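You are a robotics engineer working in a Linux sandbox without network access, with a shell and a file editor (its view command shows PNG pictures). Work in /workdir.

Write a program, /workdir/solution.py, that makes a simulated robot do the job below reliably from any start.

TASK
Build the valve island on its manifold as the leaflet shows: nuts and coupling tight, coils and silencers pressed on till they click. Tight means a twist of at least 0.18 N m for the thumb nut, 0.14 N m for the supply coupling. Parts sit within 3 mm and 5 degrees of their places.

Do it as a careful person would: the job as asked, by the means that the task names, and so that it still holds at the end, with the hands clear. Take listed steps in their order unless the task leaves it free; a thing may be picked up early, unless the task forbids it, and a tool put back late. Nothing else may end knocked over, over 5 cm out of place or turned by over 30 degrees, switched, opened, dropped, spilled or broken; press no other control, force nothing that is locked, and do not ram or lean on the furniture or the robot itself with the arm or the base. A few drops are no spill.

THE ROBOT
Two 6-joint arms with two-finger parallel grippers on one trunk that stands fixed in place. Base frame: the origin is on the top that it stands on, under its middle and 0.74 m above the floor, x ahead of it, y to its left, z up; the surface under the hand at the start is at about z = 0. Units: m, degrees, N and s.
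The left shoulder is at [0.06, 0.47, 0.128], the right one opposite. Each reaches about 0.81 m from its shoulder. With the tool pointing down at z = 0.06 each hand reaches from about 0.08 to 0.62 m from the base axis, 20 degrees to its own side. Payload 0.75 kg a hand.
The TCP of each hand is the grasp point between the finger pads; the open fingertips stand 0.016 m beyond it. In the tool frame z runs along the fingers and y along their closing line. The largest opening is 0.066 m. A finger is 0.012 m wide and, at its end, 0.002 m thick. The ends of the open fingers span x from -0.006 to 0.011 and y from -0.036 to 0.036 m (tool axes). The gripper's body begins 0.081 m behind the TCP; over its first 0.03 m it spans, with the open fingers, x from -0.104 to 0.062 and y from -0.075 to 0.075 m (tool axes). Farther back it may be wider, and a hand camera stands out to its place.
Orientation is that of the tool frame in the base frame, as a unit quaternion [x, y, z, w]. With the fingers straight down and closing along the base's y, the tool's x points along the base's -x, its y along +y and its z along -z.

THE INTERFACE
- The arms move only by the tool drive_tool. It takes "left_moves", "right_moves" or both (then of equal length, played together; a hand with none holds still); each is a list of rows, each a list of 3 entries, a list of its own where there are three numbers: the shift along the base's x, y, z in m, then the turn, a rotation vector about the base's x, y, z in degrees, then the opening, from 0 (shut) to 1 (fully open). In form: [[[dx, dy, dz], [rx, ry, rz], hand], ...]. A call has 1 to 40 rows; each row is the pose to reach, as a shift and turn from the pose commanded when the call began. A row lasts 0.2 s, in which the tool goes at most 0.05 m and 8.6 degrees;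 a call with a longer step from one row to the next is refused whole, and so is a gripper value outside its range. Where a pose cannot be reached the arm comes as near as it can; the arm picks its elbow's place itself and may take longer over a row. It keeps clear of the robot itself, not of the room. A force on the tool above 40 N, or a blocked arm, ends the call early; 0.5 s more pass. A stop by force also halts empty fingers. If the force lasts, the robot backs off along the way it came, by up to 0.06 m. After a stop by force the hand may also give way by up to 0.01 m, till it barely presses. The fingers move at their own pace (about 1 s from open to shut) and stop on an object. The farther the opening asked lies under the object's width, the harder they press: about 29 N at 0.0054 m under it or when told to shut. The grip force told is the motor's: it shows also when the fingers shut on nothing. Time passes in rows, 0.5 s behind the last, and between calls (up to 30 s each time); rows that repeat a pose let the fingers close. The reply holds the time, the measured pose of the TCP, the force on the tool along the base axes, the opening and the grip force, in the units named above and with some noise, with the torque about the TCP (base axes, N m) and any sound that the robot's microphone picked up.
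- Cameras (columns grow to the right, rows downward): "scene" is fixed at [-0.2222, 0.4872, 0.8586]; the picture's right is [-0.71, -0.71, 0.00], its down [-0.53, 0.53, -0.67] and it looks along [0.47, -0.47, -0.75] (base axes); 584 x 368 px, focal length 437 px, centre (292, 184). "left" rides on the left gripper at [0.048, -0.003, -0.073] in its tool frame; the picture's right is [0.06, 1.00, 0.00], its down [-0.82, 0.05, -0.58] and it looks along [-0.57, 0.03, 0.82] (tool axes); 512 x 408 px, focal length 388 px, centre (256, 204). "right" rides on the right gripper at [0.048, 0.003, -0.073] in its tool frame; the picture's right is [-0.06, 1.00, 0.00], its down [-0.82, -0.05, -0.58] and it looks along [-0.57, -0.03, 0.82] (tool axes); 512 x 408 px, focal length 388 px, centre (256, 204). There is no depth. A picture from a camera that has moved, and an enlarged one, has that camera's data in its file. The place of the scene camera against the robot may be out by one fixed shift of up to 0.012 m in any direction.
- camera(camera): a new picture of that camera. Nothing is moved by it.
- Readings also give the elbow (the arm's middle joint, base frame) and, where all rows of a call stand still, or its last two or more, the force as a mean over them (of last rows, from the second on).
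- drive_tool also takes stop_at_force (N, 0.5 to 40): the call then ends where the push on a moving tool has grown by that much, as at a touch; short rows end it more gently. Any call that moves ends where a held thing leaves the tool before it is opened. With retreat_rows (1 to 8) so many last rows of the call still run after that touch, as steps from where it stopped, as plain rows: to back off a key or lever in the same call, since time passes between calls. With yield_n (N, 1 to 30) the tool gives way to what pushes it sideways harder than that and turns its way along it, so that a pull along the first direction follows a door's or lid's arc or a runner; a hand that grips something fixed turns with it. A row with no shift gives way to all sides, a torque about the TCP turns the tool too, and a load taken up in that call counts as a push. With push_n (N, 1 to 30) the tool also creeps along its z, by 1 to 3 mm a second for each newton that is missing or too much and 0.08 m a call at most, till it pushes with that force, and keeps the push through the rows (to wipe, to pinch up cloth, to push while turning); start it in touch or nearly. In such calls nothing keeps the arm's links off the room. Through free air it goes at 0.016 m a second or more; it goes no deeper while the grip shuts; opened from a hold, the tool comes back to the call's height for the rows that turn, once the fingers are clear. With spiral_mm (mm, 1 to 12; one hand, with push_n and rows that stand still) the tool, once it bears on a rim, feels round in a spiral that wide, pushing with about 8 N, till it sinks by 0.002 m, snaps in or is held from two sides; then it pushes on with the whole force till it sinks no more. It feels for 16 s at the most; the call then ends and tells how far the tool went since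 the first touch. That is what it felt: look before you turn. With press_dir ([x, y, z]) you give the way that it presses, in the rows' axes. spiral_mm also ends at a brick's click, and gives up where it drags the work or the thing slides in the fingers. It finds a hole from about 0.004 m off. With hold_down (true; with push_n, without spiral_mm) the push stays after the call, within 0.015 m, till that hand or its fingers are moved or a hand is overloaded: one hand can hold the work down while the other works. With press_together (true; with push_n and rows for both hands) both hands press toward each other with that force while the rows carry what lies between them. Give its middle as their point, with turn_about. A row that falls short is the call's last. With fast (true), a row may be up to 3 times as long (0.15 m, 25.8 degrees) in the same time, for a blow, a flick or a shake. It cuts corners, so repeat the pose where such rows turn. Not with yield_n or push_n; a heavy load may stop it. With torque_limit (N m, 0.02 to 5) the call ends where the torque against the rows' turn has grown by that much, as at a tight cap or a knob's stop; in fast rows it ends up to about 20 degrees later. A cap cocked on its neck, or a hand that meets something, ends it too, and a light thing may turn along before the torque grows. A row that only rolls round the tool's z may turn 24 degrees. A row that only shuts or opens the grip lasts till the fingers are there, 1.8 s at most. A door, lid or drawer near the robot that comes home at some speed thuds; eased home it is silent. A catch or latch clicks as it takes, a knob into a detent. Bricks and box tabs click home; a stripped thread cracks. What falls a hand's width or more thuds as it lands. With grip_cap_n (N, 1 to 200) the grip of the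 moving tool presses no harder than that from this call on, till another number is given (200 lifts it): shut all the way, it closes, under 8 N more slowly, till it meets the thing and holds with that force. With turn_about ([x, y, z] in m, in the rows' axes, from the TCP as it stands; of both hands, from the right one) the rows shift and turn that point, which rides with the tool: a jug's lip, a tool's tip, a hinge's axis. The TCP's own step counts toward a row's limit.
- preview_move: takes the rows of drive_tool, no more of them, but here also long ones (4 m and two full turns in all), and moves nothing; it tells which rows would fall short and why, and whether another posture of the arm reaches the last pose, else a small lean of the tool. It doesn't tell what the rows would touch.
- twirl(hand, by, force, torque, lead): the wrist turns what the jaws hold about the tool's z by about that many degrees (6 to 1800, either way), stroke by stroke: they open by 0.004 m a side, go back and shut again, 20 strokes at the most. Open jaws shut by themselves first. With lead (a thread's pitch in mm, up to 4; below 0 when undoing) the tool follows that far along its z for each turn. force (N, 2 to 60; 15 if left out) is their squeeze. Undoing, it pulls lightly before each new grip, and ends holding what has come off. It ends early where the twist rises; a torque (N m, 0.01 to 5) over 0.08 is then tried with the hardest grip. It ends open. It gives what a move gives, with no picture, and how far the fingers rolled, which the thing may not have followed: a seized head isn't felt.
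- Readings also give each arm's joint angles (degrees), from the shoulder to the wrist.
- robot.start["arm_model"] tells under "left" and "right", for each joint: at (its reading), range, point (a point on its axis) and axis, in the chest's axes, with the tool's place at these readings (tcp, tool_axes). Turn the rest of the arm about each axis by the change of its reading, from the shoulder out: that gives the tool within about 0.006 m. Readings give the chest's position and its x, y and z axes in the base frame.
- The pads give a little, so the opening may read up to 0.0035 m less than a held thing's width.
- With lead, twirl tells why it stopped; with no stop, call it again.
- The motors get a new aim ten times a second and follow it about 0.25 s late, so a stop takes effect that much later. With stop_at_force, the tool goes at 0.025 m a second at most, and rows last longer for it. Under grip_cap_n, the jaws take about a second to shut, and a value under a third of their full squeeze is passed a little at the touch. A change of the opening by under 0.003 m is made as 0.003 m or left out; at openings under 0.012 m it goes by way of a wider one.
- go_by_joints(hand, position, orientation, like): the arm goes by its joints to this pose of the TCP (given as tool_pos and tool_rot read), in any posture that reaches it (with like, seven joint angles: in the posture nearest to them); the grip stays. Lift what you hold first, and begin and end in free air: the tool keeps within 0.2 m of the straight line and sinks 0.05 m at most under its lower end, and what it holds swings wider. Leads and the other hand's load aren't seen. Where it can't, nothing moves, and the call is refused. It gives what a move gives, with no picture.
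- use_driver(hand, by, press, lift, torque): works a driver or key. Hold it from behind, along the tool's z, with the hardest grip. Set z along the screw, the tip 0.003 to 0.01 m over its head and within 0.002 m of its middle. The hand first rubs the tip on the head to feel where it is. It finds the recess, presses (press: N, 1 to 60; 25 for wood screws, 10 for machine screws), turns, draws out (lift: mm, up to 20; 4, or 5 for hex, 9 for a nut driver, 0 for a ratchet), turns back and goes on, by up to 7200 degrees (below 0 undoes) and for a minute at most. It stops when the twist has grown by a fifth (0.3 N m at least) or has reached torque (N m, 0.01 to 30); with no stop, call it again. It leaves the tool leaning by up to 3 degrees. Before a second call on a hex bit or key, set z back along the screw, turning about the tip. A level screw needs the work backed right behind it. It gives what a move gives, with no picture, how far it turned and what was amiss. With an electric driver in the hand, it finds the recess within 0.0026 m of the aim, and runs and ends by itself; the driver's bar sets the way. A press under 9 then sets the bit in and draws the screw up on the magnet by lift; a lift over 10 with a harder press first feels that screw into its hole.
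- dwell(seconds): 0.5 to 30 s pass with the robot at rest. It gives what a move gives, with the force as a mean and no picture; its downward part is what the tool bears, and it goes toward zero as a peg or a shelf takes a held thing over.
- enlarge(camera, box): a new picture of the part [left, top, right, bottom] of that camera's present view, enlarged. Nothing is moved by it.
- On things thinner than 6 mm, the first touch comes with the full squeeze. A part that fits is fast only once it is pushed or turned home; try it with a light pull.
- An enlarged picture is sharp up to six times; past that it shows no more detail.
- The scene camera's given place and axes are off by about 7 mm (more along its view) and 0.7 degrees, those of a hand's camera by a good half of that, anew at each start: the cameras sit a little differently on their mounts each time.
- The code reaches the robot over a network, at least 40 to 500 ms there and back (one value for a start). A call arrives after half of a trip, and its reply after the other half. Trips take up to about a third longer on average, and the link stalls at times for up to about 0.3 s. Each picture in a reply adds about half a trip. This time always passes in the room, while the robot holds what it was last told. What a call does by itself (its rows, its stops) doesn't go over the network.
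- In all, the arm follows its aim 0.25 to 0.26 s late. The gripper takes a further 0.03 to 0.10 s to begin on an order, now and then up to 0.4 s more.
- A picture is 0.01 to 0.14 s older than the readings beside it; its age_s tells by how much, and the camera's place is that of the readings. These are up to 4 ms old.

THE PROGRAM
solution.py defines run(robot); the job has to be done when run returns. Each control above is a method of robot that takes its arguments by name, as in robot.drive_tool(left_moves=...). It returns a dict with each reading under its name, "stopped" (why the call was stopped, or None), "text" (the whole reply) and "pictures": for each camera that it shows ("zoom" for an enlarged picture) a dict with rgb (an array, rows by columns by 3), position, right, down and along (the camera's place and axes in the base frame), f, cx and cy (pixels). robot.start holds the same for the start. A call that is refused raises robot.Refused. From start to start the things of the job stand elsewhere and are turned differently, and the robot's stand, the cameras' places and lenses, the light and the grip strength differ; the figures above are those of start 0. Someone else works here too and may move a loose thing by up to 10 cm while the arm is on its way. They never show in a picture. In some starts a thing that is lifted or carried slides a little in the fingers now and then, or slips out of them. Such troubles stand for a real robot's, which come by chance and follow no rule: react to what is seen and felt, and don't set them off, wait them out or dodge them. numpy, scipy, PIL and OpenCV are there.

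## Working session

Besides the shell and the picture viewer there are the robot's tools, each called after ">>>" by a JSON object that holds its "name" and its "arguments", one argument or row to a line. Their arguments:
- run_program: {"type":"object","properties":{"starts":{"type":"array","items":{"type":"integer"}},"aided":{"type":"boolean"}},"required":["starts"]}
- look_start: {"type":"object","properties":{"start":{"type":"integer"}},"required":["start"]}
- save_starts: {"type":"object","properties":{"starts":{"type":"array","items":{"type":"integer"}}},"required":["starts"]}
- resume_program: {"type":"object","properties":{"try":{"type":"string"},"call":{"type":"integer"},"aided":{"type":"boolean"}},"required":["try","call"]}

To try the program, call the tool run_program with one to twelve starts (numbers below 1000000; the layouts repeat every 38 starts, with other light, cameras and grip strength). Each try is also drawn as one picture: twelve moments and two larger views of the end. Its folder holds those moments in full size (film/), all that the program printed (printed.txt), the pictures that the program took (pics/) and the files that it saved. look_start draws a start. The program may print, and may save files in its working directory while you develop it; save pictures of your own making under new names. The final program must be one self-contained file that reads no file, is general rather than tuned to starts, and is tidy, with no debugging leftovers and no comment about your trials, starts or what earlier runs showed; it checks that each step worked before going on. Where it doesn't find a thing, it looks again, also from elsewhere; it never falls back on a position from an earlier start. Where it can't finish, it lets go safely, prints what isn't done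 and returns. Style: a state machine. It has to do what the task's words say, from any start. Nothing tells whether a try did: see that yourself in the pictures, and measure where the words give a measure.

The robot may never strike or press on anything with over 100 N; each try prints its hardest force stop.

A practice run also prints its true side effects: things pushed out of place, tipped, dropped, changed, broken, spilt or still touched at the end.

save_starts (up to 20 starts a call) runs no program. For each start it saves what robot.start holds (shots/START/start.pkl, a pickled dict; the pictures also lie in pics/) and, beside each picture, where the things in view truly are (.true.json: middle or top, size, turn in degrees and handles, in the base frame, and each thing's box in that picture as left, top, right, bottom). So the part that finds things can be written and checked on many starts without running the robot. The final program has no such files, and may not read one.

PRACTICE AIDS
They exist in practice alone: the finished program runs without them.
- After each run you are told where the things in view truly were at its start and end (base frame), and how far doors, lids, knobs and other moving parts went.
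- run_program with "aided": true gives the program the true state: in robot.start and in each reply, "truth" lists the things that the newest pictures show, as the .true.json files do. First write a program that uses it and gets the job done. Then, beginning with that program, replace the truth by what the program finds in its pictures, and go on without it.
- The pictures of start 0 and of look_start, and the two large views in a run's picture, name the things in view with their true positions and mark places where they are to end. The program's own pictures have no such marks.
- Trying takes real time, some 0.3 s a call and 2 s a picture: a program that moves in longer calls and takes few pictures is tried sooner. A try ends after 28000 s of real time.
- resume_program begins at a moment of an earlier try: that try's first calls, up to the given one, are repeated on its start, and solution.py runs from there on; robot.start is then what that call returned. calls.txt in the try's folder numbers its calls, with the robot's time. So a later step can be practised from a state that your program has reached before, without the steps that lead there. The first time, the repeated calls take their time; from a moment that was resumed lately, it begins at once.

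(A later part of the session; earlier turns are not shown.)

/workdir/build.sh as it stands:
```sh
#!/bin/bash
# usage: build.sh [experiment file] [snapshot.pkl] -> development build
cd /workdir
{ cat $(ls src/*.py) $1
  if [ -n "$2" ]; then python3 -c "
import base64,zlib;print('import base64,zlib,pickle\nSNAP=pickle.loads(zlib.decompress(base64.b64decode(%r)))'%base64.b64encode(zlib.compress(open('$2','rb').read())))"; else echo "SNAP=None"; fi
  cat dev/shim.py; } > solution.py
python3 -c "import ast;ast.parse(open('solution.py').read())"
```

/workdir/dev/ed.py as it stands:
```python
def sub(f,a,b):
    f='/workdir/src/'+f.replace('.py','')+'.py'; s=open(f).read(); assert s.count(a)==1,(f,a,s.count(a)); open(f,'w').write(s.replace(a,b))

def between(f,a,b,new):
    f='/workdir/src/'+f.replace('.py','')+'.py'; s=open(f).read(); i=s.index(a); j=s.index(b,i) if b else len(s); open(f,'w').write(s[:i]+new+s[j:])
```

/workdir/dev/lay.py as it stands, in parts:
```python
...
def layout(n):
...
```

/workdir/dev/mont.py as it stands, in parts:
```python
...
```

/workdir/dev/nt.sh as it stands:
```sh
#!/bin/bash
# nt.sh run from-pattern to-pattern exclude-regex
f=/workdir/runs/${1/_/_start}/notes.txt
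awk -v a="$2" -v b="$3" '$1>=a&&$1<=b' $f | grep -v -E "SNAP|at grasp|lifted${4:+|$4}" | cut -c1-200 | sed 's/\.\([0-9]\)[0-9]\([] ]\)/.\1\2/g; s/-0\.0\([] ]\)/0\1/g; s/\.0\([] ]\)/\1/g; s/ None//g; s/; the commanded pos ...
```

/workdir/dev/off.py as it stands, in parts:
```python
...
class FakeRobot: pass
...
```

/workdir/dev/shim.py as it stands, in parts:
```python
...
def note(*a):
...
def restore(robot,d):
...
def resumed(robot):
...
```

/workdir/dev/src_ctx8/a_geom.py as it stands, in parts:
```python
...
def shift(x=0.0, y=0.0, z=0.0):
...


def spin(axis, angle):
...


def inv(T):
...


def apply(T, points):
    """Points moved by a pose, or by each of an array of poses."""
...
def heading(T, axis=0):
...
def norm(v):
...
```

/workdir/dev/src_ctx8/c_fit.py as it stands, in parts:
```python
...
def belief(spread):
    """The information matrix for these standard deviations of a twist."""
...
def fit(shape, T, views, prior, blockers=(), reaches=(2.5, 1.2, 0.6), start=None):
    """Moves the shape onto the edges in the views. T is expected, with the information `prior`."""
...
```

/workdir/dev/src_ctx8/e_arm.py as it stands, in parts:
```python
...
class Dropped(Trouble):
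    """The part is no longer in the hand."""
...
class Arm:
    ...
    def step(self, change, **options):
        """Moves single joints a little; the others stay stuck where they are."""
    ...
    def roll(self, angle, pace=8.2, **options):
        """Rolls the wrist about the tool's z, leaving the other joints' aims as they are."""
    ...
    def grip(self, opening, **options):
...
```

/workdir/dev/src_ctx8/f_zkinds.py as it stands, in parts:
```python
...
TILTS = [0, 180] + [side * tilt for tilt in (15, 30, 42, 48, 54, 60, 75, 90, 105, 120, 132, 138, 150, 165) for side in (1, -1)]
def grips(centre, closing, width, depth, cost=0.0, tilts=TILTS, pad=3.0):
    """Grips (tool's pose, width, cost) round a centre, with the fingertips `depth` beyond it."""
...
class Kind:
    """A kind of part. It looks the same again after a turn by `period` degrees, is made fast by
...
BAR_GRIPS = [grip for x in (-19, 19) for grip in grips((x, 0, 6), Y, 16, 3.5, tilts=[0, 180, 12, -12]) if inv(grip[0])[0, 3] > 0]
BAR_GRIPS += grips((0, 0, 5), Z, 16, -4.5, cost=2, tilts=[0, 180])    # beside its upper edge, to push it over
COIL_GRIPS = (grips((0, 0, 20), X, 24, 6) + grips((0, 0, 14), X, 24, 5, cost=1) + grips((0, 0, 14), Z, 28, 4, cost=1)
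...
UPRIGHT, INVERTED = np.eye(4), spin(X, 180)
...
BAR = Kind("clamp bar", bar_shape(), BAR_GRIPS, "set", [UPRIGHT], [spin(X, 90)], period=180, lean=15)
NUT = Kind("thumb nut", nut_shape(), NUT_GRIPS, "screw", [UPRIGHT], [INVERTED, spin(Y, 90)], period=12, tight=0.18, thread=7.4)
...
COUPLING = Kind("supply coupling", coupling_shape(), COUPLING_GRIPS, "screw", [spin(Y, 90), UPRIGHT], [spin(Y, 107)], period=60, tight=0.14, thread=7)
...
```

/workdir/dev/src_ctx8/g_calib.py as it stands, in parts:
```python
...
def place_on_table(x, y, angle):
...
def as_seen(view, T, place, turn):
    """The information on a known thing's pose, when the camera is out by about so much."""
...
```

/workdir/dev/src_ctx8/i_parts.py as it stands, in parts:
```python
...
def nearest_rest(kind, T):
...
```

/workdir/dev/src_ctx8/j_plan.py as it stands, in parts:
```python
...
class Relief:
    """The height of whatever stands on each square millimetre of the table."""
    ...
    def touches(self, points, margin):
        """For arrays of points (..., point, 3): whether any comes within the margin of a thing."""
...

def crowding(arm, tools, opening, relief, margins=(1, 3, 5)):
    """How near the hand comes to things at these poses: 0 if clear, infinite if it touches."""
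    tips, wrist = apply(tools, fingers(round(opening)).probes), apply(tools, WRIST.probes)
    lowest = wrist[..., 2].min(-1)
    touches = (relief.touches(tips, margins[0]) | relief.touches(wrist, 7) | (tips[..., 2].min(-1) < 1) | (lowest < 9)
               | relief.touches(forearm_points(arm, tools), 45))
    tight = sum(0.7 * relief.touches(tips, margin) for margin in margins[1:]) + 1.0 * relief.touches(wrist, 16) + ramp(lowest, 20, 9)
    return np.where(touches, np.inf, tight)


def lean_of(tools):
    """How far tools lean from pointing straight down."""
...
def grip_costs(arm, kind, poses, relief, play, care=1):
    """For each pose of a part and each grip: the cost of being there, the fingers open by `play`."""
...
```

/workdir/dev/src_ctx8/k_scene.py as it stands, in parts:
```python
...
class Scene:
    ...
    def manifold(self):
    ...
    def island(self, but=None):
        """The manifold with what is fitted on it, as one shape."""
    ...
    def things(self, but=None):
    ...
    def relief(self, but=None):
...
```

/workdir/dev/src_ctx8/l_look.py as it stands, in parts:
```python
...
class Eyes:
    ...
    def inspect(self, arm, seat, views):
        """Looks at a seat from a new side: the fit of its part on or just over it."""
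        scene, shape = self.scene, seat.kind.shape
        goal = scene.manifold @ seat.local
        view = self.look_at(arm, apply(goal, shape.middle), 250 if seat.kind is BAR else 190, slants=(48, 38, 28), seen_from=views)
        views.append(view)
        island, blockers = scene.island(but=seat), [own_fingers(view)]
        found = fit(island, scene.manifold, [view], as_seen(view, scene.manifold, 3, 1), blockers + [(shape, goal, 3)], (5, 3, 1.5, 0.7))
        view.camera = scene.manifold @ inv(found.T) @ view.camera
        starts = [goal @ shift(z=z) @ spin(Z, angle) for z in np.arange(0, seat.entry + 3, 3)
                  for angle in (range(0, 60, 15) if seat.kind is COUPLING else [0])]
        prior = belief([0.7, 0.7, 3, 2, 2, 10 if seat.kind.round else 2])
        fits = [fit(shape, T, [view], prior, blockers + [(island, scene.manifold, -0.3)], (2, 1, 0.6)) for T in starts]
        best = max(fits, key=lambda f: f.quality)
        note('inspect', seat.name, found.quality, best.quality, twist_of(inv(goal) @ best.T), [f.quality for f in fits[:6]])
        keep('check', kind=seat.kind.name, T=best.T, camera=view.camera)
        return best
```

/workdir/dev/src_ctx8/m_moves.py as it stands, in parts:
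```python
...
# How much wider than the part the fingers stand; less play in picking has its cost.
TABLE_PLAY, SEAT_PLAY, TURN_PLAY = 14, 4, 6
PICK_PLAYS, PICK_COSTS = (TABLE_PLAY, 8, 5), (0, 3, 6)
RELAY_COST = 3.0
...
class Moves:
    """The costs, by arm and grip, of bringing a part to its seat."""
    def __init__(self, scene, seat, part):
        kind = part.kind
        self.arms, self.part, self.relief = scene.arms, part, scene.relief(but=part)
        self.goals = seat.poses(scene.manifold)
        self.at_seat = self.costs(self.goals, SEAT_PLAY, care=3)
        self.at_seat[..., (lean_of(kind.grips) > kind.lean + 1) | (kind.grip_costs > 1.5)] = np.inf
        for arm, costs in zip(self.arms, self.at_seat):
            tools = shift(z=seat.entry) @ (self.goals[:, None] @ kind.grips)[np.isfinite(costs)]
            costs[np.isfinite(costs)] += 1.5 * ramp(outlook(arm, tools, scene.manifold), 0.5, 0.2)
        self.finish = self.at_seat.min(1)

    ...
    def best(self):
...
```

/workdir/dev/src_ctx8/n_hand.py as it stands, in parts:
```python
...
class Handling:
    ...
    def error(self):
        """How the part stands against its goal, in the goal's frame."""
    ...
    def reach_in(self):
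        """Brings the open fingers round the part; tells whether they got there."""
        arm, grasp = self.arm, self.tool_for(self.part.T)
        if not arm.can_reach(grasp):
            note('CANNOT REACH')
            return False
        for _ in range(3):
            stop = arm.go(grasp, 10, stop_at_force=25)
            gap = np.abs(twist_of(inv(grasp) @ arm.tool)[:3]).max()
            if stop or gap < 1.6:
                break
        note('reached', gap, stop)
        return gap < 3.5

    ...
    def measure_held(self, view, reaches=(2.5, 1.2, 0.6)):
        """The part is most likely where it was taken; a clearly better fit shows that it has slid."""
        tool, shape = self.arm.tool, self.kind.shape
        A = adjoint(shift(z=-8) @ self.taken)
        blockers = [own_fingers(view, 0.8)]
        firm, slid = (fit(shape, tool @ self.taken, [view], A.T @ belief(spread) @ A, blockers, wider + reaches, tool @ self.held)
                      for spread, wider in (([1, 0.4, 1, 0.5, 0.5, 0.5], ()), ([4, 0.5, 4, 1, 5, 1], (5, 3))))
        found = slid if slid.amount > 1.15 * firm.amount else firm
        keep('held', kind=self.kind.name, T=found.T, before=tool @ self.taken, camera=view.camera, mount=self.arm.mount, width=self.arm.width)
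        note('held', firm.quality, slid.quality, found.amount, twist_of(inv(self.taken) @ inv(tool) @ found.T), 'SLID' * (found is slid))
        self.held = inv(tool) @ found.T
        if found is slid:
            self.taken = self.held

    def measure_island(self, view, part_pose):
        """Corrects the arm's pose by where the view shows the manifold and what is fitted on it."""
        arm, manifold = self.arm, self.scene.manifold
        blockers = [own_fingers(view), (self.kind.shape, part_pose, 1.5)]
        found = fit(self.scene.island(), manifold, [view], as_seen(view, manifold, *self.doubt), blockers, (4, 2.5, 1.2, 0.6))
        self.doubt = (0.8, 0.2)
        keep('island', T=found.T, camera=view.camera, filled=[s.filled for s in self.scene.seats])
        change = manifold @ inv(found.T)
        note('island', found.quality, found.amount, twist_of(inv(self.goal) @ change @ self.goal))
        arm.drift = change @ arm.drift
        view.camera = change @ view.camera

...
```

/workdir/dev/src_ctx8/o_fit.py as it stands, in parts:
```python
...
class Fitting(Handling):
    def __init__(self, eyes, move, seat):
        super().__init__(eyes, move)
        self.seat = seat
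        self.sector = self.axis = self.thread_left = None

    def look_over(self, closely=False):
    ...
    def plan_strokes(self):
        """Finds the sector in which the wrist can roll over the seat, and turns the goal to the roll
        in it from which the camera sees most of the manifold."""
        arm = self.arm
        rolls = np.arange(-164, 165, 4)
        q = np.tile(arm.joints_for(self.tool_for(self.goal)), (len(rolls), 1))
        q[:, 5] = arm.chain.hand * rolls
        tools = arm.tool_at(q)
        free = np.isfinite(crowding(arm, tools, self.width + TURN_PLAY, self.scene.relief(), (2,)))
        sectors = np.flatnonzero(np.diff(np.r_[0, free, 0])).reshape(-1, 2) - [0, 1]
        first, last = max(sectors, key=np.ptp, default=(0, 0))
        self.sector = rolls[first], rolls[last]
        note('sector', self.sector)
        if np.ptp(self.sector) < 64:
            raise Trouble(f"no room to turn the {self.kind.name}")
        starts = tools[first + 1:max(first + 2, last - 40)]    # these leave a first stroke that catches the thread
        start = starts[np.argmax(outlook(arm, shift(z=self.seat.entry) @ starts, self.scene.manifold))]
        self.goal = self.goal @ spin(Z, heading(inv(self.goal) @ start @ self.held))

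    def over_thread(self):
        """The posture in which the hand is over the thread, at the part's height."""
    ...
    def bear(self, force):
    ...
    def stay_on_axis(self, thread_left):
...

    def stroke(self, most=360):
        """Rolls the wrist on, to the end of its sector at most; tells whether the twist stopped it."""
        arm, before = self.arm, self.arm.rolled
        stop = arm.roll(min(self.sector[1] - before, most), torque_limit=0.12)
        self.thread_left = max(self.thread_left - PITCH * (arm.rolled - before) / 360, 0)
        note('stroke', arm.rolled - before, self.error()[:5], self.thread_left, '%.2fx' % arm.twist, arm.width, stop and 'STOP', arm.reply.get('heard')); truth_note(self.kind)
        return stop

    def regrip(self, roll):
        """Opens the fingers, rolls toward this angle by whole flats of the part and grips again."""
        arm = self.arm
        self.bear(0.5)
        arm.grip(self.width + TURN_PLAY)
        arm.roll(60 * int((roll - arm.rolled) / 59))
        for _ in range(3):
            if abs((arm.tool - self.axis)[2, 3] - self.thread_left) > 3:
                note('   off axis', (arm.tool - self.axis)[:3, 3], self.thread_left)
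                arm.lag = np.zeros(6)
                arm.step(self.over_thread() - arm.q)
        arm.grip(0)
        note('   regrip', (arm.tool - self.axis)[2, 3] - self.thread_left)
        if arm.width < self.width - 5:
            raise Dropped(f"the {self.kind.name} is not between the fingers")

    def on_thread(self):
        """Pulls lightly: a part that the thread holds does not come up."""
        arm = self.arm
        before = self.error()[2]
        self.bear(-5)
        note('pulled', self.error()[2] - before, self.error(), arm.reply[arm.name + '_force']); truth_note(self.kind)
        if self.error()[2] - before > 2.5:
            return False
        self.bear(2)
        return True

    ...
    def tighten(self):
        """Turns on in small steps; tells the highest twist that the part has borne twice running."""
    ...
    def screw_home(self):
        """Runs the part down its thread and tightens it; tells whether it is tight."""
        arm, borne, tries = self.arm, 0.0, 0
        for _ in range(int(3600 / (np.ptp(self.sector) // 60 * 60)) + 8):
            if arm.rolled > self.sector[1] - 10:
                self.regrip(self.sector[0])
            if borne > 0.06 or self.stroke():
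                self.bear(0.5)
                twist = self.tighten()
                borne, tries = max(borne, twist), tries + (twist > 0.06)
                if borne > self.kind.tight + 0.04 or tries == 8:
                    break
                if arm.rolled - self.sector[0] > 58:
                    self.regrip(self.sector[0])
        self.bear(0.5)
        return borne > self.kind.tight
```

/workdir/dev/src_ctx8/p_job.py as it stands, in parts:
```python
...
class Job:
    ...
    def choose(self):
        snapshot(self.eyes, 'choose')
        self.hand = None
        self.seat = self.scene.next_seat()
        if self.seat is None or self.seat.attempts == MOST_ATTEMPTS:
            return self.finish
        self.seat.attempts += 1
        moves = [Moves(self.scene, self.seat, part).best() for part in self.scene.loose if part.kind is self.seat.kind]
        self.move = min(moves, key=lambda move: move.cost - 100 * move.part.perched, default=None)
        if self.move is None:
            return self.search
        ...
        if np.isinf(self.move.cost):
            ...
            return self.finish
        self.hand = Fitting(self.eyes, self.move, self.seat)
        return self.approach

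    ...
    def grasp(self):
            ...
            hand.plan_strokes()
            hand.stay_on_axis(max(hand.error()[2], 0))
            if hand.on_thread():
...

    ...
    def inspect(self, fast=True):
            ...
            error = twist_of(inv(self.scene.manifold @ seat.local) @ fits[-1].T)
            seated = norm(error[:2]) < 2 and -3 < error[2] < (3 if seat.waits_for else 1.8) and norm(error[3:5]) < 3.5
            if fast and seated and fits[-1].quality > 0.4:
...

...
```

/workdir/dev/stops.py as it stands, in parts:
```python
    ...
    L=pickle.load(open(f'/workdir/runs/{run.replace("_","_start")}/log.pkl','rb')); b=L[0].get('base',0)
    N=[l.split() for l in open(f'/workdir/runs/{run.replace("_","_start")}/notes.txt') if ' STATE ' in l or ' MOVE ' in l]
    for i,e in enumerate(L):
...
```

```bash
cd /workdir/dev && cat > p91.py <<'EOF'
from ed import *
sub('m_moves','''TABLE_PLAY, SEAT_PLAY, TURN_PLAY = 14, 4, 6
''','''TABLE_PLAY, SEAT_PLAY, TURN_PLAYS = 14, 4, (16, 10, 6)
''')
sub('m_moves','''        for arm, costs in zip(self.arms, self.at_seat):
''','''        if kind.fixing == "snap":    # the soft wrist gives way when a leaning hand presses
            self.at_seat += lean_of(kind.grips) / 7
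        for arm, costs in zip(self.arms, self.at_seat):
''')
sub('o_fit','''        self.sector = self.axis = self.thread_left = None
''','''        self.sector = self.turn_play = self.axis = self.thread_left = None
''')
between('o_fit','''        free = np.isfinite(crowding(arm, tools, self.width + TURN_PLAY''','''        self.sector = rolls[first]''','''        relief, choices = self.scene.relief(), []
        for play in TURN_PLAYS:
            free = np.isfinite(crowding(arm, tools, self.width + play, relief, (2,)))
            sectors = np.flatnonzero(np.diff(np.r_[0, free, 0])).reshape(-1, 2) - [0, 1]
            first, last = max(sectors, key=np.ptp, default=(0, 0))
            choices.append(((rolls[last] - rolls[first] - 16) // 60, play, first, last))
        _, self.turn_play, first, last = max(choices)
''')
sub('o_fit',"note('sector', self.sector)","note('sector', self.sector, self.turn_play)")
sub('o_fit','''        """Finds the sector in which the wrist can roll over the seat, and turns the goal to the roll
        in it from which the camera sees most of the manifold."""''','''        """Finds the sector in which the wrist can roll over the seat and how wide the fingers can open in it,
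        and turns the goal to the roll from which the camera sees most of the manifold."""''')
sub('o_fit','''    def stroke(self, most=360):''','''    def stroke(self, most=360, twist=0.12):''')
sub('o_fit','torque_limit=0.12','torque_limit=twist')
between('o_fit','''        arm.grip(self.width + TURN_PLAY)''','''    def on_thread''','''        arm.grip(self.width + self.turn_play)
        arm.roll(60 * int((roll - arm.rolled) / 59))
        for _ in range(3):
            beside = (arm.tool - self.axis)[:3, 3] - self.thread_left * Z
            if norm(beside[:2]) > 12:
                raise Dropped(f"the fingers have left the {self.kind.name}")
            if np.abs(beside).max() > 3:
                note('   off axis', beside, self.thread_left)
                arm.lag = np.zeros(6)
                arm.step(self.over_thread() - arm.q)
        arm.grip(0)
        note('   regrip', beside, (arm.tool - self.axis)[:3, 3] - self.thread_left * Z)
        if arm.width < self.width - 5:
            raise Dropped(f"the {self.kind.name} is not between the fingers")

''')
between('o_fit','''        arm, borne, tries = self.arm, 0.0, 0''',None,'''        arm, borne = self.arm, 0.0
        for _ in range(int(3600 / (np.ptp(self.sector) // 60 * 60)) + 10):
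            if arm.rolled > self.sector[1] - 10:
                self.regrip(self.sector[0])
            if self.stroke(twist=min(0.12 + max(borne, 0), self.kind.tight + 0.06)):
                self.bear(0.5)
                borne = self.tighten()
                self.bear(0.5)
                if borne > self.kind.tight + 0.04:
                    return True
                if arm.rolled - self.sector[0] > 58:
                    self.regrip(self.sector[0])
        self.bear(0.5)
        return borne > self.kind.tight
''')
sub('p_job','hand.stay_on_axis(max(hand.error()[2], 0))','hand.stay_on_axis(max(hand.part.T[2, 3] - hand.goal[2, 3], 0))')
sub('p_job','(3 if seat.waits_for else 1.8)','(1.4 if seat.kind is NUT else 1.8)')
sub('n_hand','return gap < 3.5','return gap < 2.8')
sub('j_plan','def crowding','def crowding')
# measuring the held part and the island
sub('n_hand','''        firm, slid = (fit(shape, tool @ self.taken, [view], A.T @ belief(spread) @ A, blockers, wider + reaches, tool @ self.held)
                      for spread, wider in (([1, 0.4, 1, 0.5, 0.5, 0.5], ()), ([4, 0.5, 4, 1, 5, 1], (5, 3))))
''','''
        def fitted(spread, reaches, swing=0):
            start = tool @ shift(z=8) @ spin(Y, swing) @ shift(z=-8) @ self.held
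            return fit(shape, tool @ self.taken, [view], A.T @ belief(spread) @ A, blockers, reaches, start)

        firm = fitted([1, 0.4, 1, 0.5, 0.5, 0.5], reaches)
        slid = max((fitted([4, 0.5, 4, 1, 5, 1], (5, 3) + reaches, swing) for swing in (range(-9, 10, 3) if self.kind is BAR else [0])),
                   key=lambda found: found.amount)
''')
sub('n_hand','''        found = fit(self.scene.island(), manifold, [view], as_seen(view, manifold, *self.doubt), blockers, (4, 2.5, 1.2, 0.6))
''','''        island, prior = self.scene.island(), as_seen(view, manifold, *self.doubt)
        found = max((fit(island, manifold, [view], prior, blockers, wider + (1.2, 0.6)) for wider in ((4, 2.5), (1.2,))),
                    key=lambda found: found.amount)
''')
sub('l_look','''        starts = [goal @ shift(z=z) @ spin(Z, angle) for z in np.arange(0, seat.entry + 3, 3)
                  for angle in (range(0, 60, 15) if seat.kind is COUPLING else [0])]
''','''        turns = {COUPLING: [spin(Z, angle) for angle in range(0, 60, 15)], BAR: [spin(Y, angle) for angle in range(-6, 7, 2)]}
        starts = [goal @ shift(z=z) @ turn for z in np.arange(0, seat.entry + 3, 3) for turn in turns.get(seat.kind, [UPRIGHT])]
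''')
sub('l_look','''        fits = [fit(shape, T, [view], prior, blockers + [(island''','''        fits = [fit(shape, T, [view], prior, blockers + [(island''')
EOF
python3 p91.py && cat lay.py | head -30; ls ../runs/032_start9/*.pkl ../runs/032_start3/*.pkl
```

```text
from off import *
load_dev(globals())
import off; off.heading=heading
KINDS={k.name:k for k in SMALL_KINDS+[BAR]}
def start_of(n):
    r=FakeRobot(); r.start=pickle.load(open(f'/workdir/shots/{n}/start.pkl','rb')); return r
def find_man(n):
    r=start_of(n); arms=[Arm(r,h) for h in('left','right')]; p=r.start['pictures']['scene']; v=View(p,camera_in(p))
    d=json.load(open(f'/workdir/shots/{n}/pics/000_scene.true.json')); d=[t for t in (d if isinstance(d,list) else d['things']) if t['name'] not in('leaflet','clamp bar') and 'box' in t]
    C=np.array([tcentre(t) for t in d]); B=np.array([np.reshape(t['box'],(2,2)).mean(0)-.5 for t in d]); cam=v.camera
    def res(x):
        v.camera=cam@from_twist(x); return np.r_[(v.project(C)[0]-B).ravel(),x/[12,12,14,.7,.7,.7]]
    res(least_squares(res,np.zeros(6),loss='soft_l1').x)
    g=[place_on_table(x,y,a) for x in range(230,380,50) for y in range(-150,151,60) for a in (-90,)]
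    fs=[]
    for T in sorted((search(MANIFOLD,T,v,[],40,2.2) for T in g),key=lambda x:-x[1])[:8]:
        f=fit(MANIFOLD,T[0],[v],belief([30,30,1,.1,.1,5]),(),(8,5,3,2)); 
        if not Relief([(MANIFOLD,f.T)]).touches(C*[1,1,0],18): fs.append(f)
    if not fs: print('BAD',end=' '); fs=[f]
    f=max(fs,key=lambda f:f.amount); return place_on_table(*f.T[:2,3],heading(f.T)),f.quality
def tpose(t):
    k=KINDS[tname(t)]; rest=k.usual[0] if (t['tilt']>45 or len(k.usual)==1) else k.usual[1]
    return place_on_table(*tcentre(t)[:2],thead(t)-phead(k,rest))@rest
def layout(n):
    M=pickle.load(open('/workdir/dev/mans.pkl','rb'))
    r=start_of(n); sc=Scene([Arm(r,h) for h in('left','right')]); sc.calibration.manifold=M[n]
    sc.leaflet=place_on_table(580,0,-90)@shift(y=-96)
    for t in truth0(n):
        if t['name']=='leaflet': sc.leaflet=place_on_table(*tcentre(t)[:2],t['yaw'])@shift(y=-96)
        else: sc.loose.append(Part(KINDS[tname(t)],tpose(t)))
../runs/032_start3/log.pkl
../runs/032_start3/snap_103.pkl
../runs/032_start3/snap_110.pkl
../runs/032_start3/snap_119.pkl
../runs/032_start3/snap_137.pkl
../runs/032_start3/snap_146.pkl
../runs/032_start3/snap_165.pkl
../runs/032_start3/snap_180.pkl
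../runs/032_start3/snap_189.pkl
../runs/032_start3/snap_208.pkl
../runs/032_start3/snap_217.pkl
../runs/032_start3/snap_234.pkl
../runs/032_start3/snap_251.pkl
../runs/032_start3/snap_262.pkl
../runs/032_start3/snap_273.pkl
../runs/032_start3/snap_284.pkl
../runs/032_start3/snap_299.pkl
../runs/032_start3/snap_316.pkl
../runs/032_start3/snap_388.pkl
../runs/032_start3/snap_454.pkl
../runs/032_start3/snap_529.pkl
../runs/032_start3/snap_56.pkl
../runs/032_start3/snap_608.pkl
../runs/032_start3/snap_669.pkl
../runs/032_start3/snap_730.pkl
../runs/032_start3/snap_88.pkl
../runs/032_start9/log.pkl
../runs/032_start9/snap_105.pkl
../runs/032_start9/snap_114.pkl
../runs/032_start9/snap_129.pkl
../runs/032_start9/snap_138.pkl
../runs/032_start9/snap_153.pkl
../runs/032_start9/snap_162.pkl
../runs/032_start9/snap_178.pkl
../runs/032_start9/snap_187.pkl
../runs/032_start9/snap_204.pkl
../runs/032_start9/snap_213.pkl
../runs/032_start9/snap_56.pkl
../runs/032_start9/snap_86.pkl
```

```bash
cd /workdir/dev && cat off.py | head -50; cat > t91.py <<'EOF'
from lay import *
import lay
d=pickle.load(open('/workdir/runs/032_start9/snap_213.pkl','rb'))
sc,busy=restore(FakeRobot(),d)
p=[p for p in sc.loose if p.kind is BAR][0]
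print(p.place,heading(p.T),[a.chain.range for a in sc.arms][0])
for x in range(-90,91,15):
    k=Kind('b',BAR.shape,grips((x,0,6),Y,16,3.5),'set',[UPRIGHT],[])
    for a in sc.arms:
        c=grip_costs(a,k,p.T[None],sc.relief(but=p),14)[0]
        print(x,a.name,[((TILTS*2)[i],i>=len(TILTS),round(c[i],1)) for i in np.flatnonzero(np.isfinite(c))])
EOF
python3 t91.py
```

```text
# offline helpers: rebuild arms and views from a run folder
from util import *
import time
G={}
def load_all(g):
    for f in sorted(glob.glob('/workdir/src/*.py')): exec(compile(open(f).read(),f,'exec'),g)
class FakeRobot: pass
def open_run(d,g):
    L=load_run(d)
    r=FakeRobot(); r.start=L[0]['r']
    for c,p in r.start['pictures'].items(): p['rgb']=np.array(Image.open(f'{d}/pics/000_{c}.png').convert('RGB'))
    A={h:g['Arm'](r,h) for h in ('left','right')}
    return L,r,A
def view_at(L,i,A):
    e=L[i]; a=A[e['kw']['camera']]
    for j in range(i,-1,-1):
        if a.name+'_gripper_width' in L[j]['r']: a.width=1000*L[j]['r'][a.name+'_gripper_width']; break
    v=a.view_of(pic(e)); v.i=i; return v
def truth0(n):
    d=json.load(open(glob.glob(f'/workdir/shots/{n%38}/pics/*scene.true.json')[0]))
    out={}
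    for f in glob.glob(f'/workdir/shots/{n%38}/pics/*.true.json'):
        d=json.load(open(f))
        for t in (d if isinstance(d,list) else d['things']): out[(t['name'],tuple(t['centre']))]=t
    return list(out.values())
def calibrated(d,g):
    globals().update(g)
    L,r,A=open_run(d,g)
    V=[view_at(L,i,A) for i,e in enumerate(L) if e['name']=='camera'][:16]
    cal=Calibration(list(A.values()))
    for a in A.values(): cal.sight_fingers(a,[v for v in V if v.arm is a])
    refresh(V)
    st=robot_stands(A.values())
    T=guess_manifold(V,st)
    mid=shift(x=(PLATE[0]+PLATE[1])/2)
    size=lambda v,T: Contour(MANIFOLD,T,v,[own_fingers(v)]).weight.sum()
    best=[v for a in A.values() for v in sorted((v for v in V if v.arm is a),key=lambda v:-size(v,T))[:2]]
    fs=[[seek_manifold(v,[T@mid@spin(Z,fl+d)@inv(mid) for d in range(-9,10,3)],[own_fingers(v)],60) for v in best] for fl in (0,180)]
    fs=max(fs,key=lambda f:sum(x.amount for x in f))
    for v,f in zip(best,fs): cal.sight_manifold(v,f)
    cal.manifold=place_on_table(*fs[0].T[:2,3],heading(fs[0].T)); cal.solve(); refresh(V)
    cal.sightings=[]
    for v in V:
        if size(v,cal.manifold)>50:
            f=seek_manifold(v,[cal.manifold],[own_fingers(v)],16)
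            if f.quality>0.6: cal.sight_manifold(v,f)
    cal.solve(); refresh(V)
    return L,A,V,cal,st
NAMES={'silver air valve':'silver valve','red air valve':'red valve','solenoid coil':'coil','exhaust silencer':'silencer'}
def tname(t): return NAMES.get(t['name'],t['name'])
[ 48.82 -87.64] 29.566574727341592 [[-175.  175.]
 [-104.   70.]
 [   2.  178.]
 [-175.  175.]
 [  10.  126.]
 [-175.  175.]]
-90 left []
-90 right [(0, np.False_, np.float64(1.0)), (-15, np.False_, np.float64(0.5)), (0, np.True_, np.float64(0.0)), (15, np.True_, np.float64(0.5))]
-75 left []
-75 right [(-15, np.False_, np.float64(0.5)), (0, np.True_, np.float64(1.0)), (15, np.True_, np.float64(0.5))]
-60 left []
-60 right [(-15, np.False_, np.float64(1.5)), (15, np.True_, np.float64(1.5))]
-45 left []
-45 right [(15, np.True_, np.float64(1.5))]
-30 left []
-30 right []
-15 left []
-15 right []
0 left []
0 right []
15 left []
15 right []
30 left []
30 right []
45 left []
45 right []
60 left [(15, np.False_, np.float64(0.5)), (-15, np.True_, np.float64(1.5))]
60 right [(15, np.False_, np.float64(0.5)), (-15, np.True_, np.float64(1.5))]
75 left [(0, np.False_, np.float64(1.0)), (15, np.False_, np.float64(0.5)), (-15, np.True_, np.float64(0.5))]
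75 right [(0, np.False_, np.float64(1.0)), (15, np.False_, np.float64(0.5)), (-15, np.True_, np.float64(0.5))]
90 left [(0, np.False_, np.float64(0.0)), (15, np.False_, np.float64(0.5)), (0, np.True_, np.float64(0.0)), (-15, np.True_, np.float64(0.5))]
90 right [(0, np.False_, np.float64(0.0)), (15, np.False_, np.float64(0.5)), (0, np.True_, np.float64(0.0)), (-15, np.True_, np.float64(0.5))]
```

```bash
cd /workdir/dev && cat > p92.py <<'EOF'
from ed import *
sub('f_zkinds','''BAR_GRIPS += grips((0, 0, 5), Z''','''BAR_GRIPS += [grip for x in (-80, -55, 55, 80) for grip in grips((x, 0, 6), Y, 16, 3.5, cost=abs(x) / 10, tilts=[0, 15, -15, 30, -30])]
BAR_GRIPS += grips((0, 0, 5), Z''')
EOF
python3 p92.py; cat > moved.py <<'EOF'
# observed displacements by the other worker: truth jumps while the hand was not near
from util import *
for d in sorted(glob.glob('/workdir/runs/03[012]_*')):
    try: L=pickle.load(open(d+'/log.pkl','rb'))
    except Exception: continue
    b=L[0].get('base',0)
    N=[l.split() for l in open(d+'/notes.txt') if ' STATE ' in l or ' MOVE ' in l]
    for k in range(len(N)-3):
        if N[k][1]=='MOVE' and N[k+1][2]=='approach' and N[k+2][2]=='search':
            s=' '.join(N[k]); old=s[s.index('['):s.index(']')+1]
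            nx=[n for n in N[k+2:] if n[1]=='MOVE']
            if nx: t=' '.join(nx[0]); print(d[-11:],N[k][0],N[k][2],old,'->',t[t.index('['):t.index(']')+1])
EOF
python3 moved.py
```

```text
031_start10 282 clamp [422.08 260.33] -> [421.80 257.57]
031_start10 383 clamp [439.90 247.67] -> [422.46 251.54]
031_start10 395 clamp [422.46 251.54] -> [420.30 253.10]
031_start10 430 clamp [421.81 250.31] -> [420.15 252.05]
031_start10 478 clamp [442.02 244.56] -> [421.49 249.19]
031_start10 497 clamp [438.78 245.65] -> [421.53 248.96]
031_start20 505 thumb [460.24 -38.69] -> [460.43 -38.14]
031_start20 533 thumb [76.91 -90.13] -> [57.86 -88.80]
031_start20 546 thumb [57.86 -88.80] -> [57.54 -88.83]
031_start20 1101 supply [372.64 -261.65] -> [372.48 -262.06]
031_start20 1160 supply [372.48 -262.06] -> [372.53 -262.20]
031_start20 1191 supply [79.74 -86.86] -> [80.66 -84.84]
031_start20 1242 supply [80.66 -84.84] -> [80.58 -84.81]
031_start32 243 blanking [165.08 337.74] -> [217.51 281.39]
/031_start6 116 silver [166.36 123.73] -> [172.83 134.09]
032_start12 388 thumb [110.67 48.44] -> [136.78 -28.00]
032_start14 361 thumb [47.49 110.27] -> [68.36 29.88]
/032_start8 437 coil [121.49 -19.81] -> [206.16 7.44]
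/032_start9 204 clamp [111.08 -60.55] -> [48.82 -87.64]
```

```bash
cd /workdir/dev && cat > t92.py <<'EOF'
from lay import *
import lay
note=lay.note=lambda *a:None
rng=np.random.default_rng(int(sys.argv[1]))
for it in range(int(sys.argv[2])):
    n=int(rng.integers(38)); sc=layout(n); k=int(rng.integers(13))
    for seat in sc.seats[:k]:
        seat.filled=True; ps=[p for p in sc.loose if p.kind is seat.kind]
        if ps: sc.loose.remove(ps[0])
    seat=sc.seats[k]; ps=[p for p in sc.loose if p.kind is seat.kind]
    if not ps: continue
    p=ps[0]; rel=Relief(sc.things(but=p)); drop=rng.random()<0.5
    for _ in range(200):
        base=p.place if rng.random()<0.6 else np.array([110,rng.uniform(-80,80)])
        if drop: s=rng.random(); base=base*s+(1-s)*(sc.manifold@seat.local)[:2,3]
        a=rng.uniform(0,2*np.pi); pl=base+rng.uniform(0 if drop else 60,100)*np.array([np.cos(a),np.sin(a)])
        rests=p.kind.rests if drop and p.kind is not BAR else [nearest_rest(p.kind,p.T)]
        T=place_on_table(*pl,rng.uniform(0,360))@rests[rng.integers(len(rests))]
        pts=apply(T,p.kind.shape.probes); pts=pts*[1,1,0]
        if not rel.touches(pts,2 if drop else 10) and pl[0]>0: break
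    else: continue
    p.T=T; t=time.time(); m=Moves(sc,seat,p).best()
    clear=next((c for c in (3,5,8,12,16,24,32) if rel.touches(pts,c)),99); alt=''
    if m.cost>90:
        sc.loose=[p]; alt='alone %.0f'%Moves(sc,seat,p).best().cost
        alt+=' man %s'%np.round(apply(inv(sc.manifold),np.r_[pl,0])[:2])
    print('BAD' if m.cost>90 else 'ok','drop' if drop else 'moved',n,k,p.kind.name,'fallen' if p.fallen else '',np.round(T[2,:3],1),np.round(pl),'%.0f'%m.cost,'clear',clear,alt,'%.1fs'%(time.time()-t),flush=True)
EOF
cd /workdir && ./build.sh "" && cd dev && (nice -n 19 python3 t92.py 1 500 > o0.txt 2>&1 &) ; sleep 45; cat o0.txt | tail -20
```

```text
ok moved 17 6 thumb nut  [0. 0. 1.] [234. 385.] 0 clear 99  0.8s
ok moved 19 3 silver valve  [0. 0. 1.] [314. 277.] 3 clear 24  3.4s
ok drop 11 7 coil fallen [1. 0. 0.] [ 395. -263.] 15 clear 24  10.0s
ok moved 29 4 clamp bar  [0. 0. 1.] [387. 408.] 3 clear 99  0.3s
ok moved 23 5 thumb nut  [0. 0. 1.] [348. 459.] 0 clear 99  0.5s
ok moved 24 8 coil  [0. 0. 1.] [ 320. -495.] 1 clear 99  0.2s
ok moved 19 11 silencer  [-1.   0.  -0.1] [101.  55.] 11 clear 32  5.5s
ok moved 7 3 silver valve  [0. 0. 1.] [429. 142.] 4 clear 99  2.5s
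ok drop 27 12 supply coupling fallen [-1.   0.  -0.3] [163.  -9.] 10 clear 99  4.7s
ok moved 18 8 coil  [0. 0. 1.] [ 269. -330.] 4 clear 99  2.9s
```

```bash
cd /workdir && cat > dev/e21.py <<'EOF'
EXPERIMENT=1
LAST=7
def run(robot):
    job=resumed(robot); choose=job.choose
    def choose_():
        if all(s.filled and not s.waits_for for s in job.scene.seats[:LAST]): return job.finish
        return choose()
    job.choose=choose_; job.run(choose_)
EOF
./build.sh dev/e21.py runs/032_start12/snap_370.pkl
```

```text
(no output)
```

>>> {"name": "resume_program", "arguments": {
  "try": "032_start12",
  "call": 370,
  "aided": true
}}

```text
start 12: the program ran to its end; ended at 1442 s after 275 calls; force stops 0; side effects: none; picture: runs/033_start12/film.png
truly, at the start (base frame, m): silver air valve middle [0.143, 0.175, 0.03], turned -50.0 degrees; red air valve middle [0.244, 0.349, 0.03], turned 5.0 degrees; silver air valve middle [0.383, -0.063, 0.03], turned 31.0 degrees; blanking block middle [0.536, 0.237, 0.015], turned 104.0 degrees; clamp bar middle [0.38, 0.27, 0.005], turned 1.0 degrees; thumb nut middle [0.391, 0.443, 0.008], turned -145.0 degrees; thumb nut middle [0.398, 0.021, 0.008], turned 57.0 degrees; solenoid coil middle [0.211, -0.504, 0.014], turned 172.0 degrees; solenoid coil middle [0.281, -0.272, 0.014], turned 29.0 degrees; solenoid coil middle [0.174, -0.158, 0.014], turned 101.0 degrees; exhaust silencer middle [0.178, -0.225, 0.009], turned 55.0 degrees; exhaust silencer middle [0.235, -0.228, 0.009], turned 157.0 degrees; supply coupling middle [0.11, -0.284, 0.012], turned 137.0 degrees; leaflet middle [0.548, -0.081, 0.133], turned -85.0 degrees
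truly, at the end (base frame, m): silver air valve middle [0.295, -0.127, 0.074], turned -91.0 degrees; red air valve middle [0.295, -0.051, 0.074], turned -90.0 degrees; silver air valve middle [0.295, -0.013, 0.074], turned -90.0 degrees; blanking block middle [0.295, -0.089, 0.059], turned -90.0 degrees; clamp bar middle [0.278, -0.071, 0.071], turned -90.0 degrees; thumb nut middle [0.277, 0.028, 0.085], turned 116.0 degrees; thumb nut middle [0.277, -0.168, 0.083], turned 109.0 degrees; solenoid coil middle [0.211, -0.504, 0.014], turned 172.0 degrees; solenoid coil middle [0.281, -0.272, 0.014], turned 29.0 degrees; solenoid coil middle [0.174, -0.158, 0.014], turned 101.0 degrees; exhaust silencer middle [0.178, -0.225, 0.009], turned 55.0 degrees; exhaust silencer middle [0.235, -0.228, 0.009], turned 157.0 degrees; supply coupling middle [0.11, -0.284, 0.012], turned 137.0 degrees
While in 'fasten': the fingers have left the thumb nut
While in 'fasten': the fingers have left the thumb nut
While in 'fasten': the fingers have left the thumb nut
Not done: coil on station 1, coil on station 2, coil on station 4, silencer 1, silencer 2, supply coupling
```

```bash
cd /workdir/dev && ./nt.sh 033_12 395 700 "island|held|error|hover|close|reached|between|STATE" | cut -c1-140 | head -120
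```

```text
397 guess [134 -33] thumb nut 89.32
397 guess [548 633] supply coupling 27.02
399 identify [135.4 -30.5] thumb nut 41.1 0.6 0.8 6.4 0 up [0 0 1] TRUE thumb  d5 z8 yaw-66 tilt0
399 MOVE thumb nut 2 right 3 0 False [135.8 -28.5] [274.6 -167.2 76]
409 gripped 24.4 26 28.2 [0.2 0 2 -0.6 0.3 36.1]
410 sector (-164 164) 16
418 aligned (0 0) [-0.2 -0.3 14.2 0 0.2 -0.3] 2
419 dipped [0.2 -0.6 5.5 -1.2 -0.2 -0.3]
419    TRUE [277 -168 91] -134 0
420 pushed [0.2 -0.8 5.3 -1.3 -0.2 0]
420    TRUE [277 -168 91] -133 0
421 stroke 169 [0 -1 4 -1.4 -1.3] 6.8 0.05x 24.2
421    TRUE [277 -168 90] 57 0
422 pulled 0.3 [0.2 -1 4.3 -1.2 -1.4 -169.1] (-3.2 -4.9 -19.90)
422    TRUE [277 -168 90] 57 0
427    regrip [0.4 0.1 -0.8] [0.8 -0.3 -0.7]
428 stroke 300.4 [-0.8 0 3.4 -1.3 -1.1] 5.7 -0.00x 24.2
428    TRUE [277 -168 89] 118 0
432    regrip [0 0.2 -0.7] [0.5 -0.2 -0.8]
433 stroke 299.7 [-0.8 -0.4 2.2 -1.3 -1.1] 4.7 0.02x 24.2
433    TRUE [277 -168 88] 178 0
437    regrip [0 0.5 -0.7] [0.9 -0.1 -0.8]
438 stroke 299.9 [-0.7 -0.2 1 -1.3 -1.1] 3.6 0.04x 24.2
438    TRUE [277 -168 87] -122 0
442    regrip [0 0.1 -0.8] [0.2 -0.3 -0.8]
443 stroke 300.1 [-0.7 -0.4 0.4 -1.3 -1.3] 2.6 0.02x 24.2
443    TRUE [277 -168 86] -63 0
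447    regrip [0.4 0 -0.8] [0.9 -0.3 -0.9]
448 stroke 300.4 [-0.7 -0.1 -1 -1.1 -1.2] 1.6 0.04x 24.2
448    TRUE [277 -168 85] -3 0
452    regrip [0.2 0.1 -1] [0.6 -0.3 -0.9]
453 stroke 300 [-0.6 -0.1 -1.9 -1.2 -1.2] 0.5 -0.01x 24.2
453    TRUE [277 -168 84] 57 0
457    regrip [0.2 -0.1 -0.9] [0.4 -0.4 -1]
458 stroke 280.9 [-0.8 -0.4 -2.8 -1.4 -1.2] 0 -0.14x 24.4 STOP
458    TRUE [277 -168 83] 137 0
463 tighten (0.12x 0.25x 0.27x 0.27x) 24.4
463    TRUE [277 -168 83] 123 0
467    off axis [-0.6 -0.4 -4.2] 0
469    regrip [0 -0.7 -0.3] [0 -0.5 -0.2]
470 stroke 8.8 [0.2 0 -2.3 -0.1 0.8] 0 -0.18x 24.2 STOP
470    TRUE [277 -168 83] 114 0
474 tighten (0.24x 0.37x 0.33x) 24.7
474    TRUE [277 -168 83] 108 0
477 released [0.9 0.6 -2.4 -0.1 0.5 114.7]
481 inspect thumb nut 2 0.6 0.8 [0.5 -0.1 -1.2 -0.6 0.7 9.7] (0.8 0.8 0.1 0.1 0.16)
481 MOVE thumb nut 1 left 6 0 False [276.7 28.7] [276.7 28.7 76]
491 gripped 25 26 28.1 [-0.2 0.2 0.4 0 0.4 -1.9]
491 sector (-164 164) 16
492 pulled 0 [1 -0.4 1.7 -0.5 0.2 -30.9] (0 -0.4 -16.20)
492    TRUE [277 28 86] -87 0
494 stroke 37.8 [-0.3 1 1.3 -0.3 0] 1.1 -0.12x 24.2 STOP
494    TRUE [277 28 86] -113 0
504 tighten (0.20x 0.12x 0.10x 0.12x 0.13x 0.14x 0.13x 0.19x 0.22x) 24.2
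504    TRUE [277 28 86] -156 0
508 TROUBLE the fingers have left the thumb nut
513 inspect thumb nut 1 0.6 0.8 [0.1 0 2.3 1.2 0.9 -6.3] (0.8 0.8 0.8 0.1 0.09)
513    TRUE [277 28 86] -155 0
513 MOVE thumb nut 1 left 2 0 False [276.6 28.5] [276.7 28.7 76]
522 gripped 25 26 28 [-0.4 0 -0.9 0.9 0.3 -0.7]
522 sector (-164 164) 16
523 pulled 0.2 [-1.2 -0.6 2.4 -0.1 -1.2 -98.5] (1.6 -0.4 -11.00)
523    TRUE [277 28 86] -155 0
525 stroke 2.6 [-1.2 -0.4 2.2 -0.1 -1.2] 1.6 -0.17x 25 STOP
525    TRUE [277 28 86] -157 0
535 tighten (0.17x 0.19x 0.13x 0.17x 0.13x 0.16x 0.17x 0.14x 0.15x) 24.2
535    TRUE [277 28 86] 172 0
539 TROUBLE the fingers have left the thumb nut
544 inspect thumb nut 1 0.6 0.8 [0.1 -0.1 2 1.3 0.8 -5.4] (0.8 0.8 0.8 0.1 0.10)
544    TRUE [277 28 86] 169 0
544 MOVE thumb nut 1 left 2 0 False [276.4 28.4] [276.7 28.7 76]
552 gripped 25 26 28 [0.5 0.3 -0.6 1.1 0.1 -1]
552 sector (-164 164) 16
553 pulled 1.4 [-0.4 -0.7 3.2 0.4 -0.9 -97.7] (-2.8 4.1 -17.90)
553    TRUE [277 28 86] 169 0
555 stroke 7.1 [-0.6 -0.7 3.1 0.4 -0.8] 1.5 -0.10x 24.7 STOP
555    TRUE [277 28 86] 158 0
565 tighten (0.25x 0.21x 0.16x 0.18x 0.20x 0.18x 0.18x 0.14x 0.28x) 24.7
565    TRUE [277 28 86] 115 0
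569 TROUBLE the fingers have left the thumb nut
574 inspect thumb nut 1 0.5 0.8 [0.1 0.1 2.1 1.5 1.1 5.5] (0.8 0.8 0.8 0.1 0.09)
574    TRUE [277 28 86] 130 0
574 MOVE thumb nut 1 left 2 0 False [276.6 28.4] [276.7 28.7 76]
585 gripped 24.7 26 27.8 [-0.1 -0.4 3.2 -0.3 0 -0.7]
585 sector (-164 164) 16
586 pulled 0 [-1 -0.1 2.2 0.7 1.2 -86.8] (0.3 -2 -10.40)
586    TRUE [277 28 86] 130 0
588 stroke 22 [-1 0.5 1.6 0.5 1.4] 2.3 -0.16x 24.4 STOP
588    TRUE [277 28 86] 116 0
598 tighten (0.22x 0.24x 0.24x 0.27x 0.12x 0.17x 0.17x 0.21x 0.15x) 24.2
598    TRUE [277 28 86] 75 0
602    off axis [-0.3 1 -4.1] 2.31
604    regrip [0.3 -0.8 1.4] [1 -0.7 1.5]
605 stroke 13.5 [0 -0.5 3.5 0.9 -1.2] 2.2 -0.19x 24.2 STOP
605    TRUE [277 28 86] 63 0
615 tighten (0.24x 0.26x 0.22x 0.17x 0.18x 0.18x 0.18x 0.22x 0.27x) 24.2
615    TRUE [277 28 86] 22 0
620    regrip [-0.1 -0.3 -0.2] [1 -0.2 -0.3]
621 stroke 7 [0.1 -0.1 1.7 0.8 -1.1] 2.2 -0.18x 24.2 STOP
621    TRUE [277 28 86] 14 0
631 tighten (0.27x 0.28x 0.17x 0.19x 0.19x 0.16x 0.16x 0.10x 0.14x) 24.2
631    TRUE [277 28 85] -27 0
633 stroke 212.1 [0.3 0.5 0.4 0.2 0.7] 1.5 -0.04x 24.4 STOP
633    TRUE [277 28 85] 124 0
636 tighten (0.27x 0.28x) 24.4
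636    TRUE [277 28 85] 115 0
639 released [0 0.3 0.2 0.3 1.1 -114.1]
643 inspect thumb nut 1 0.7 0.5 [0 0.1 0.3 1 0 7.4] (0.5 0.5 0.2 0.2 0.22)
643    TRUE [277 28 85] 116 0
```

```bash
cd /workdir/dev && wc -l o0.txt; grep -v "^ok" o0.txt | cut -c1-150; pgrep -fa t92
```

```text
345 o0.txt
```

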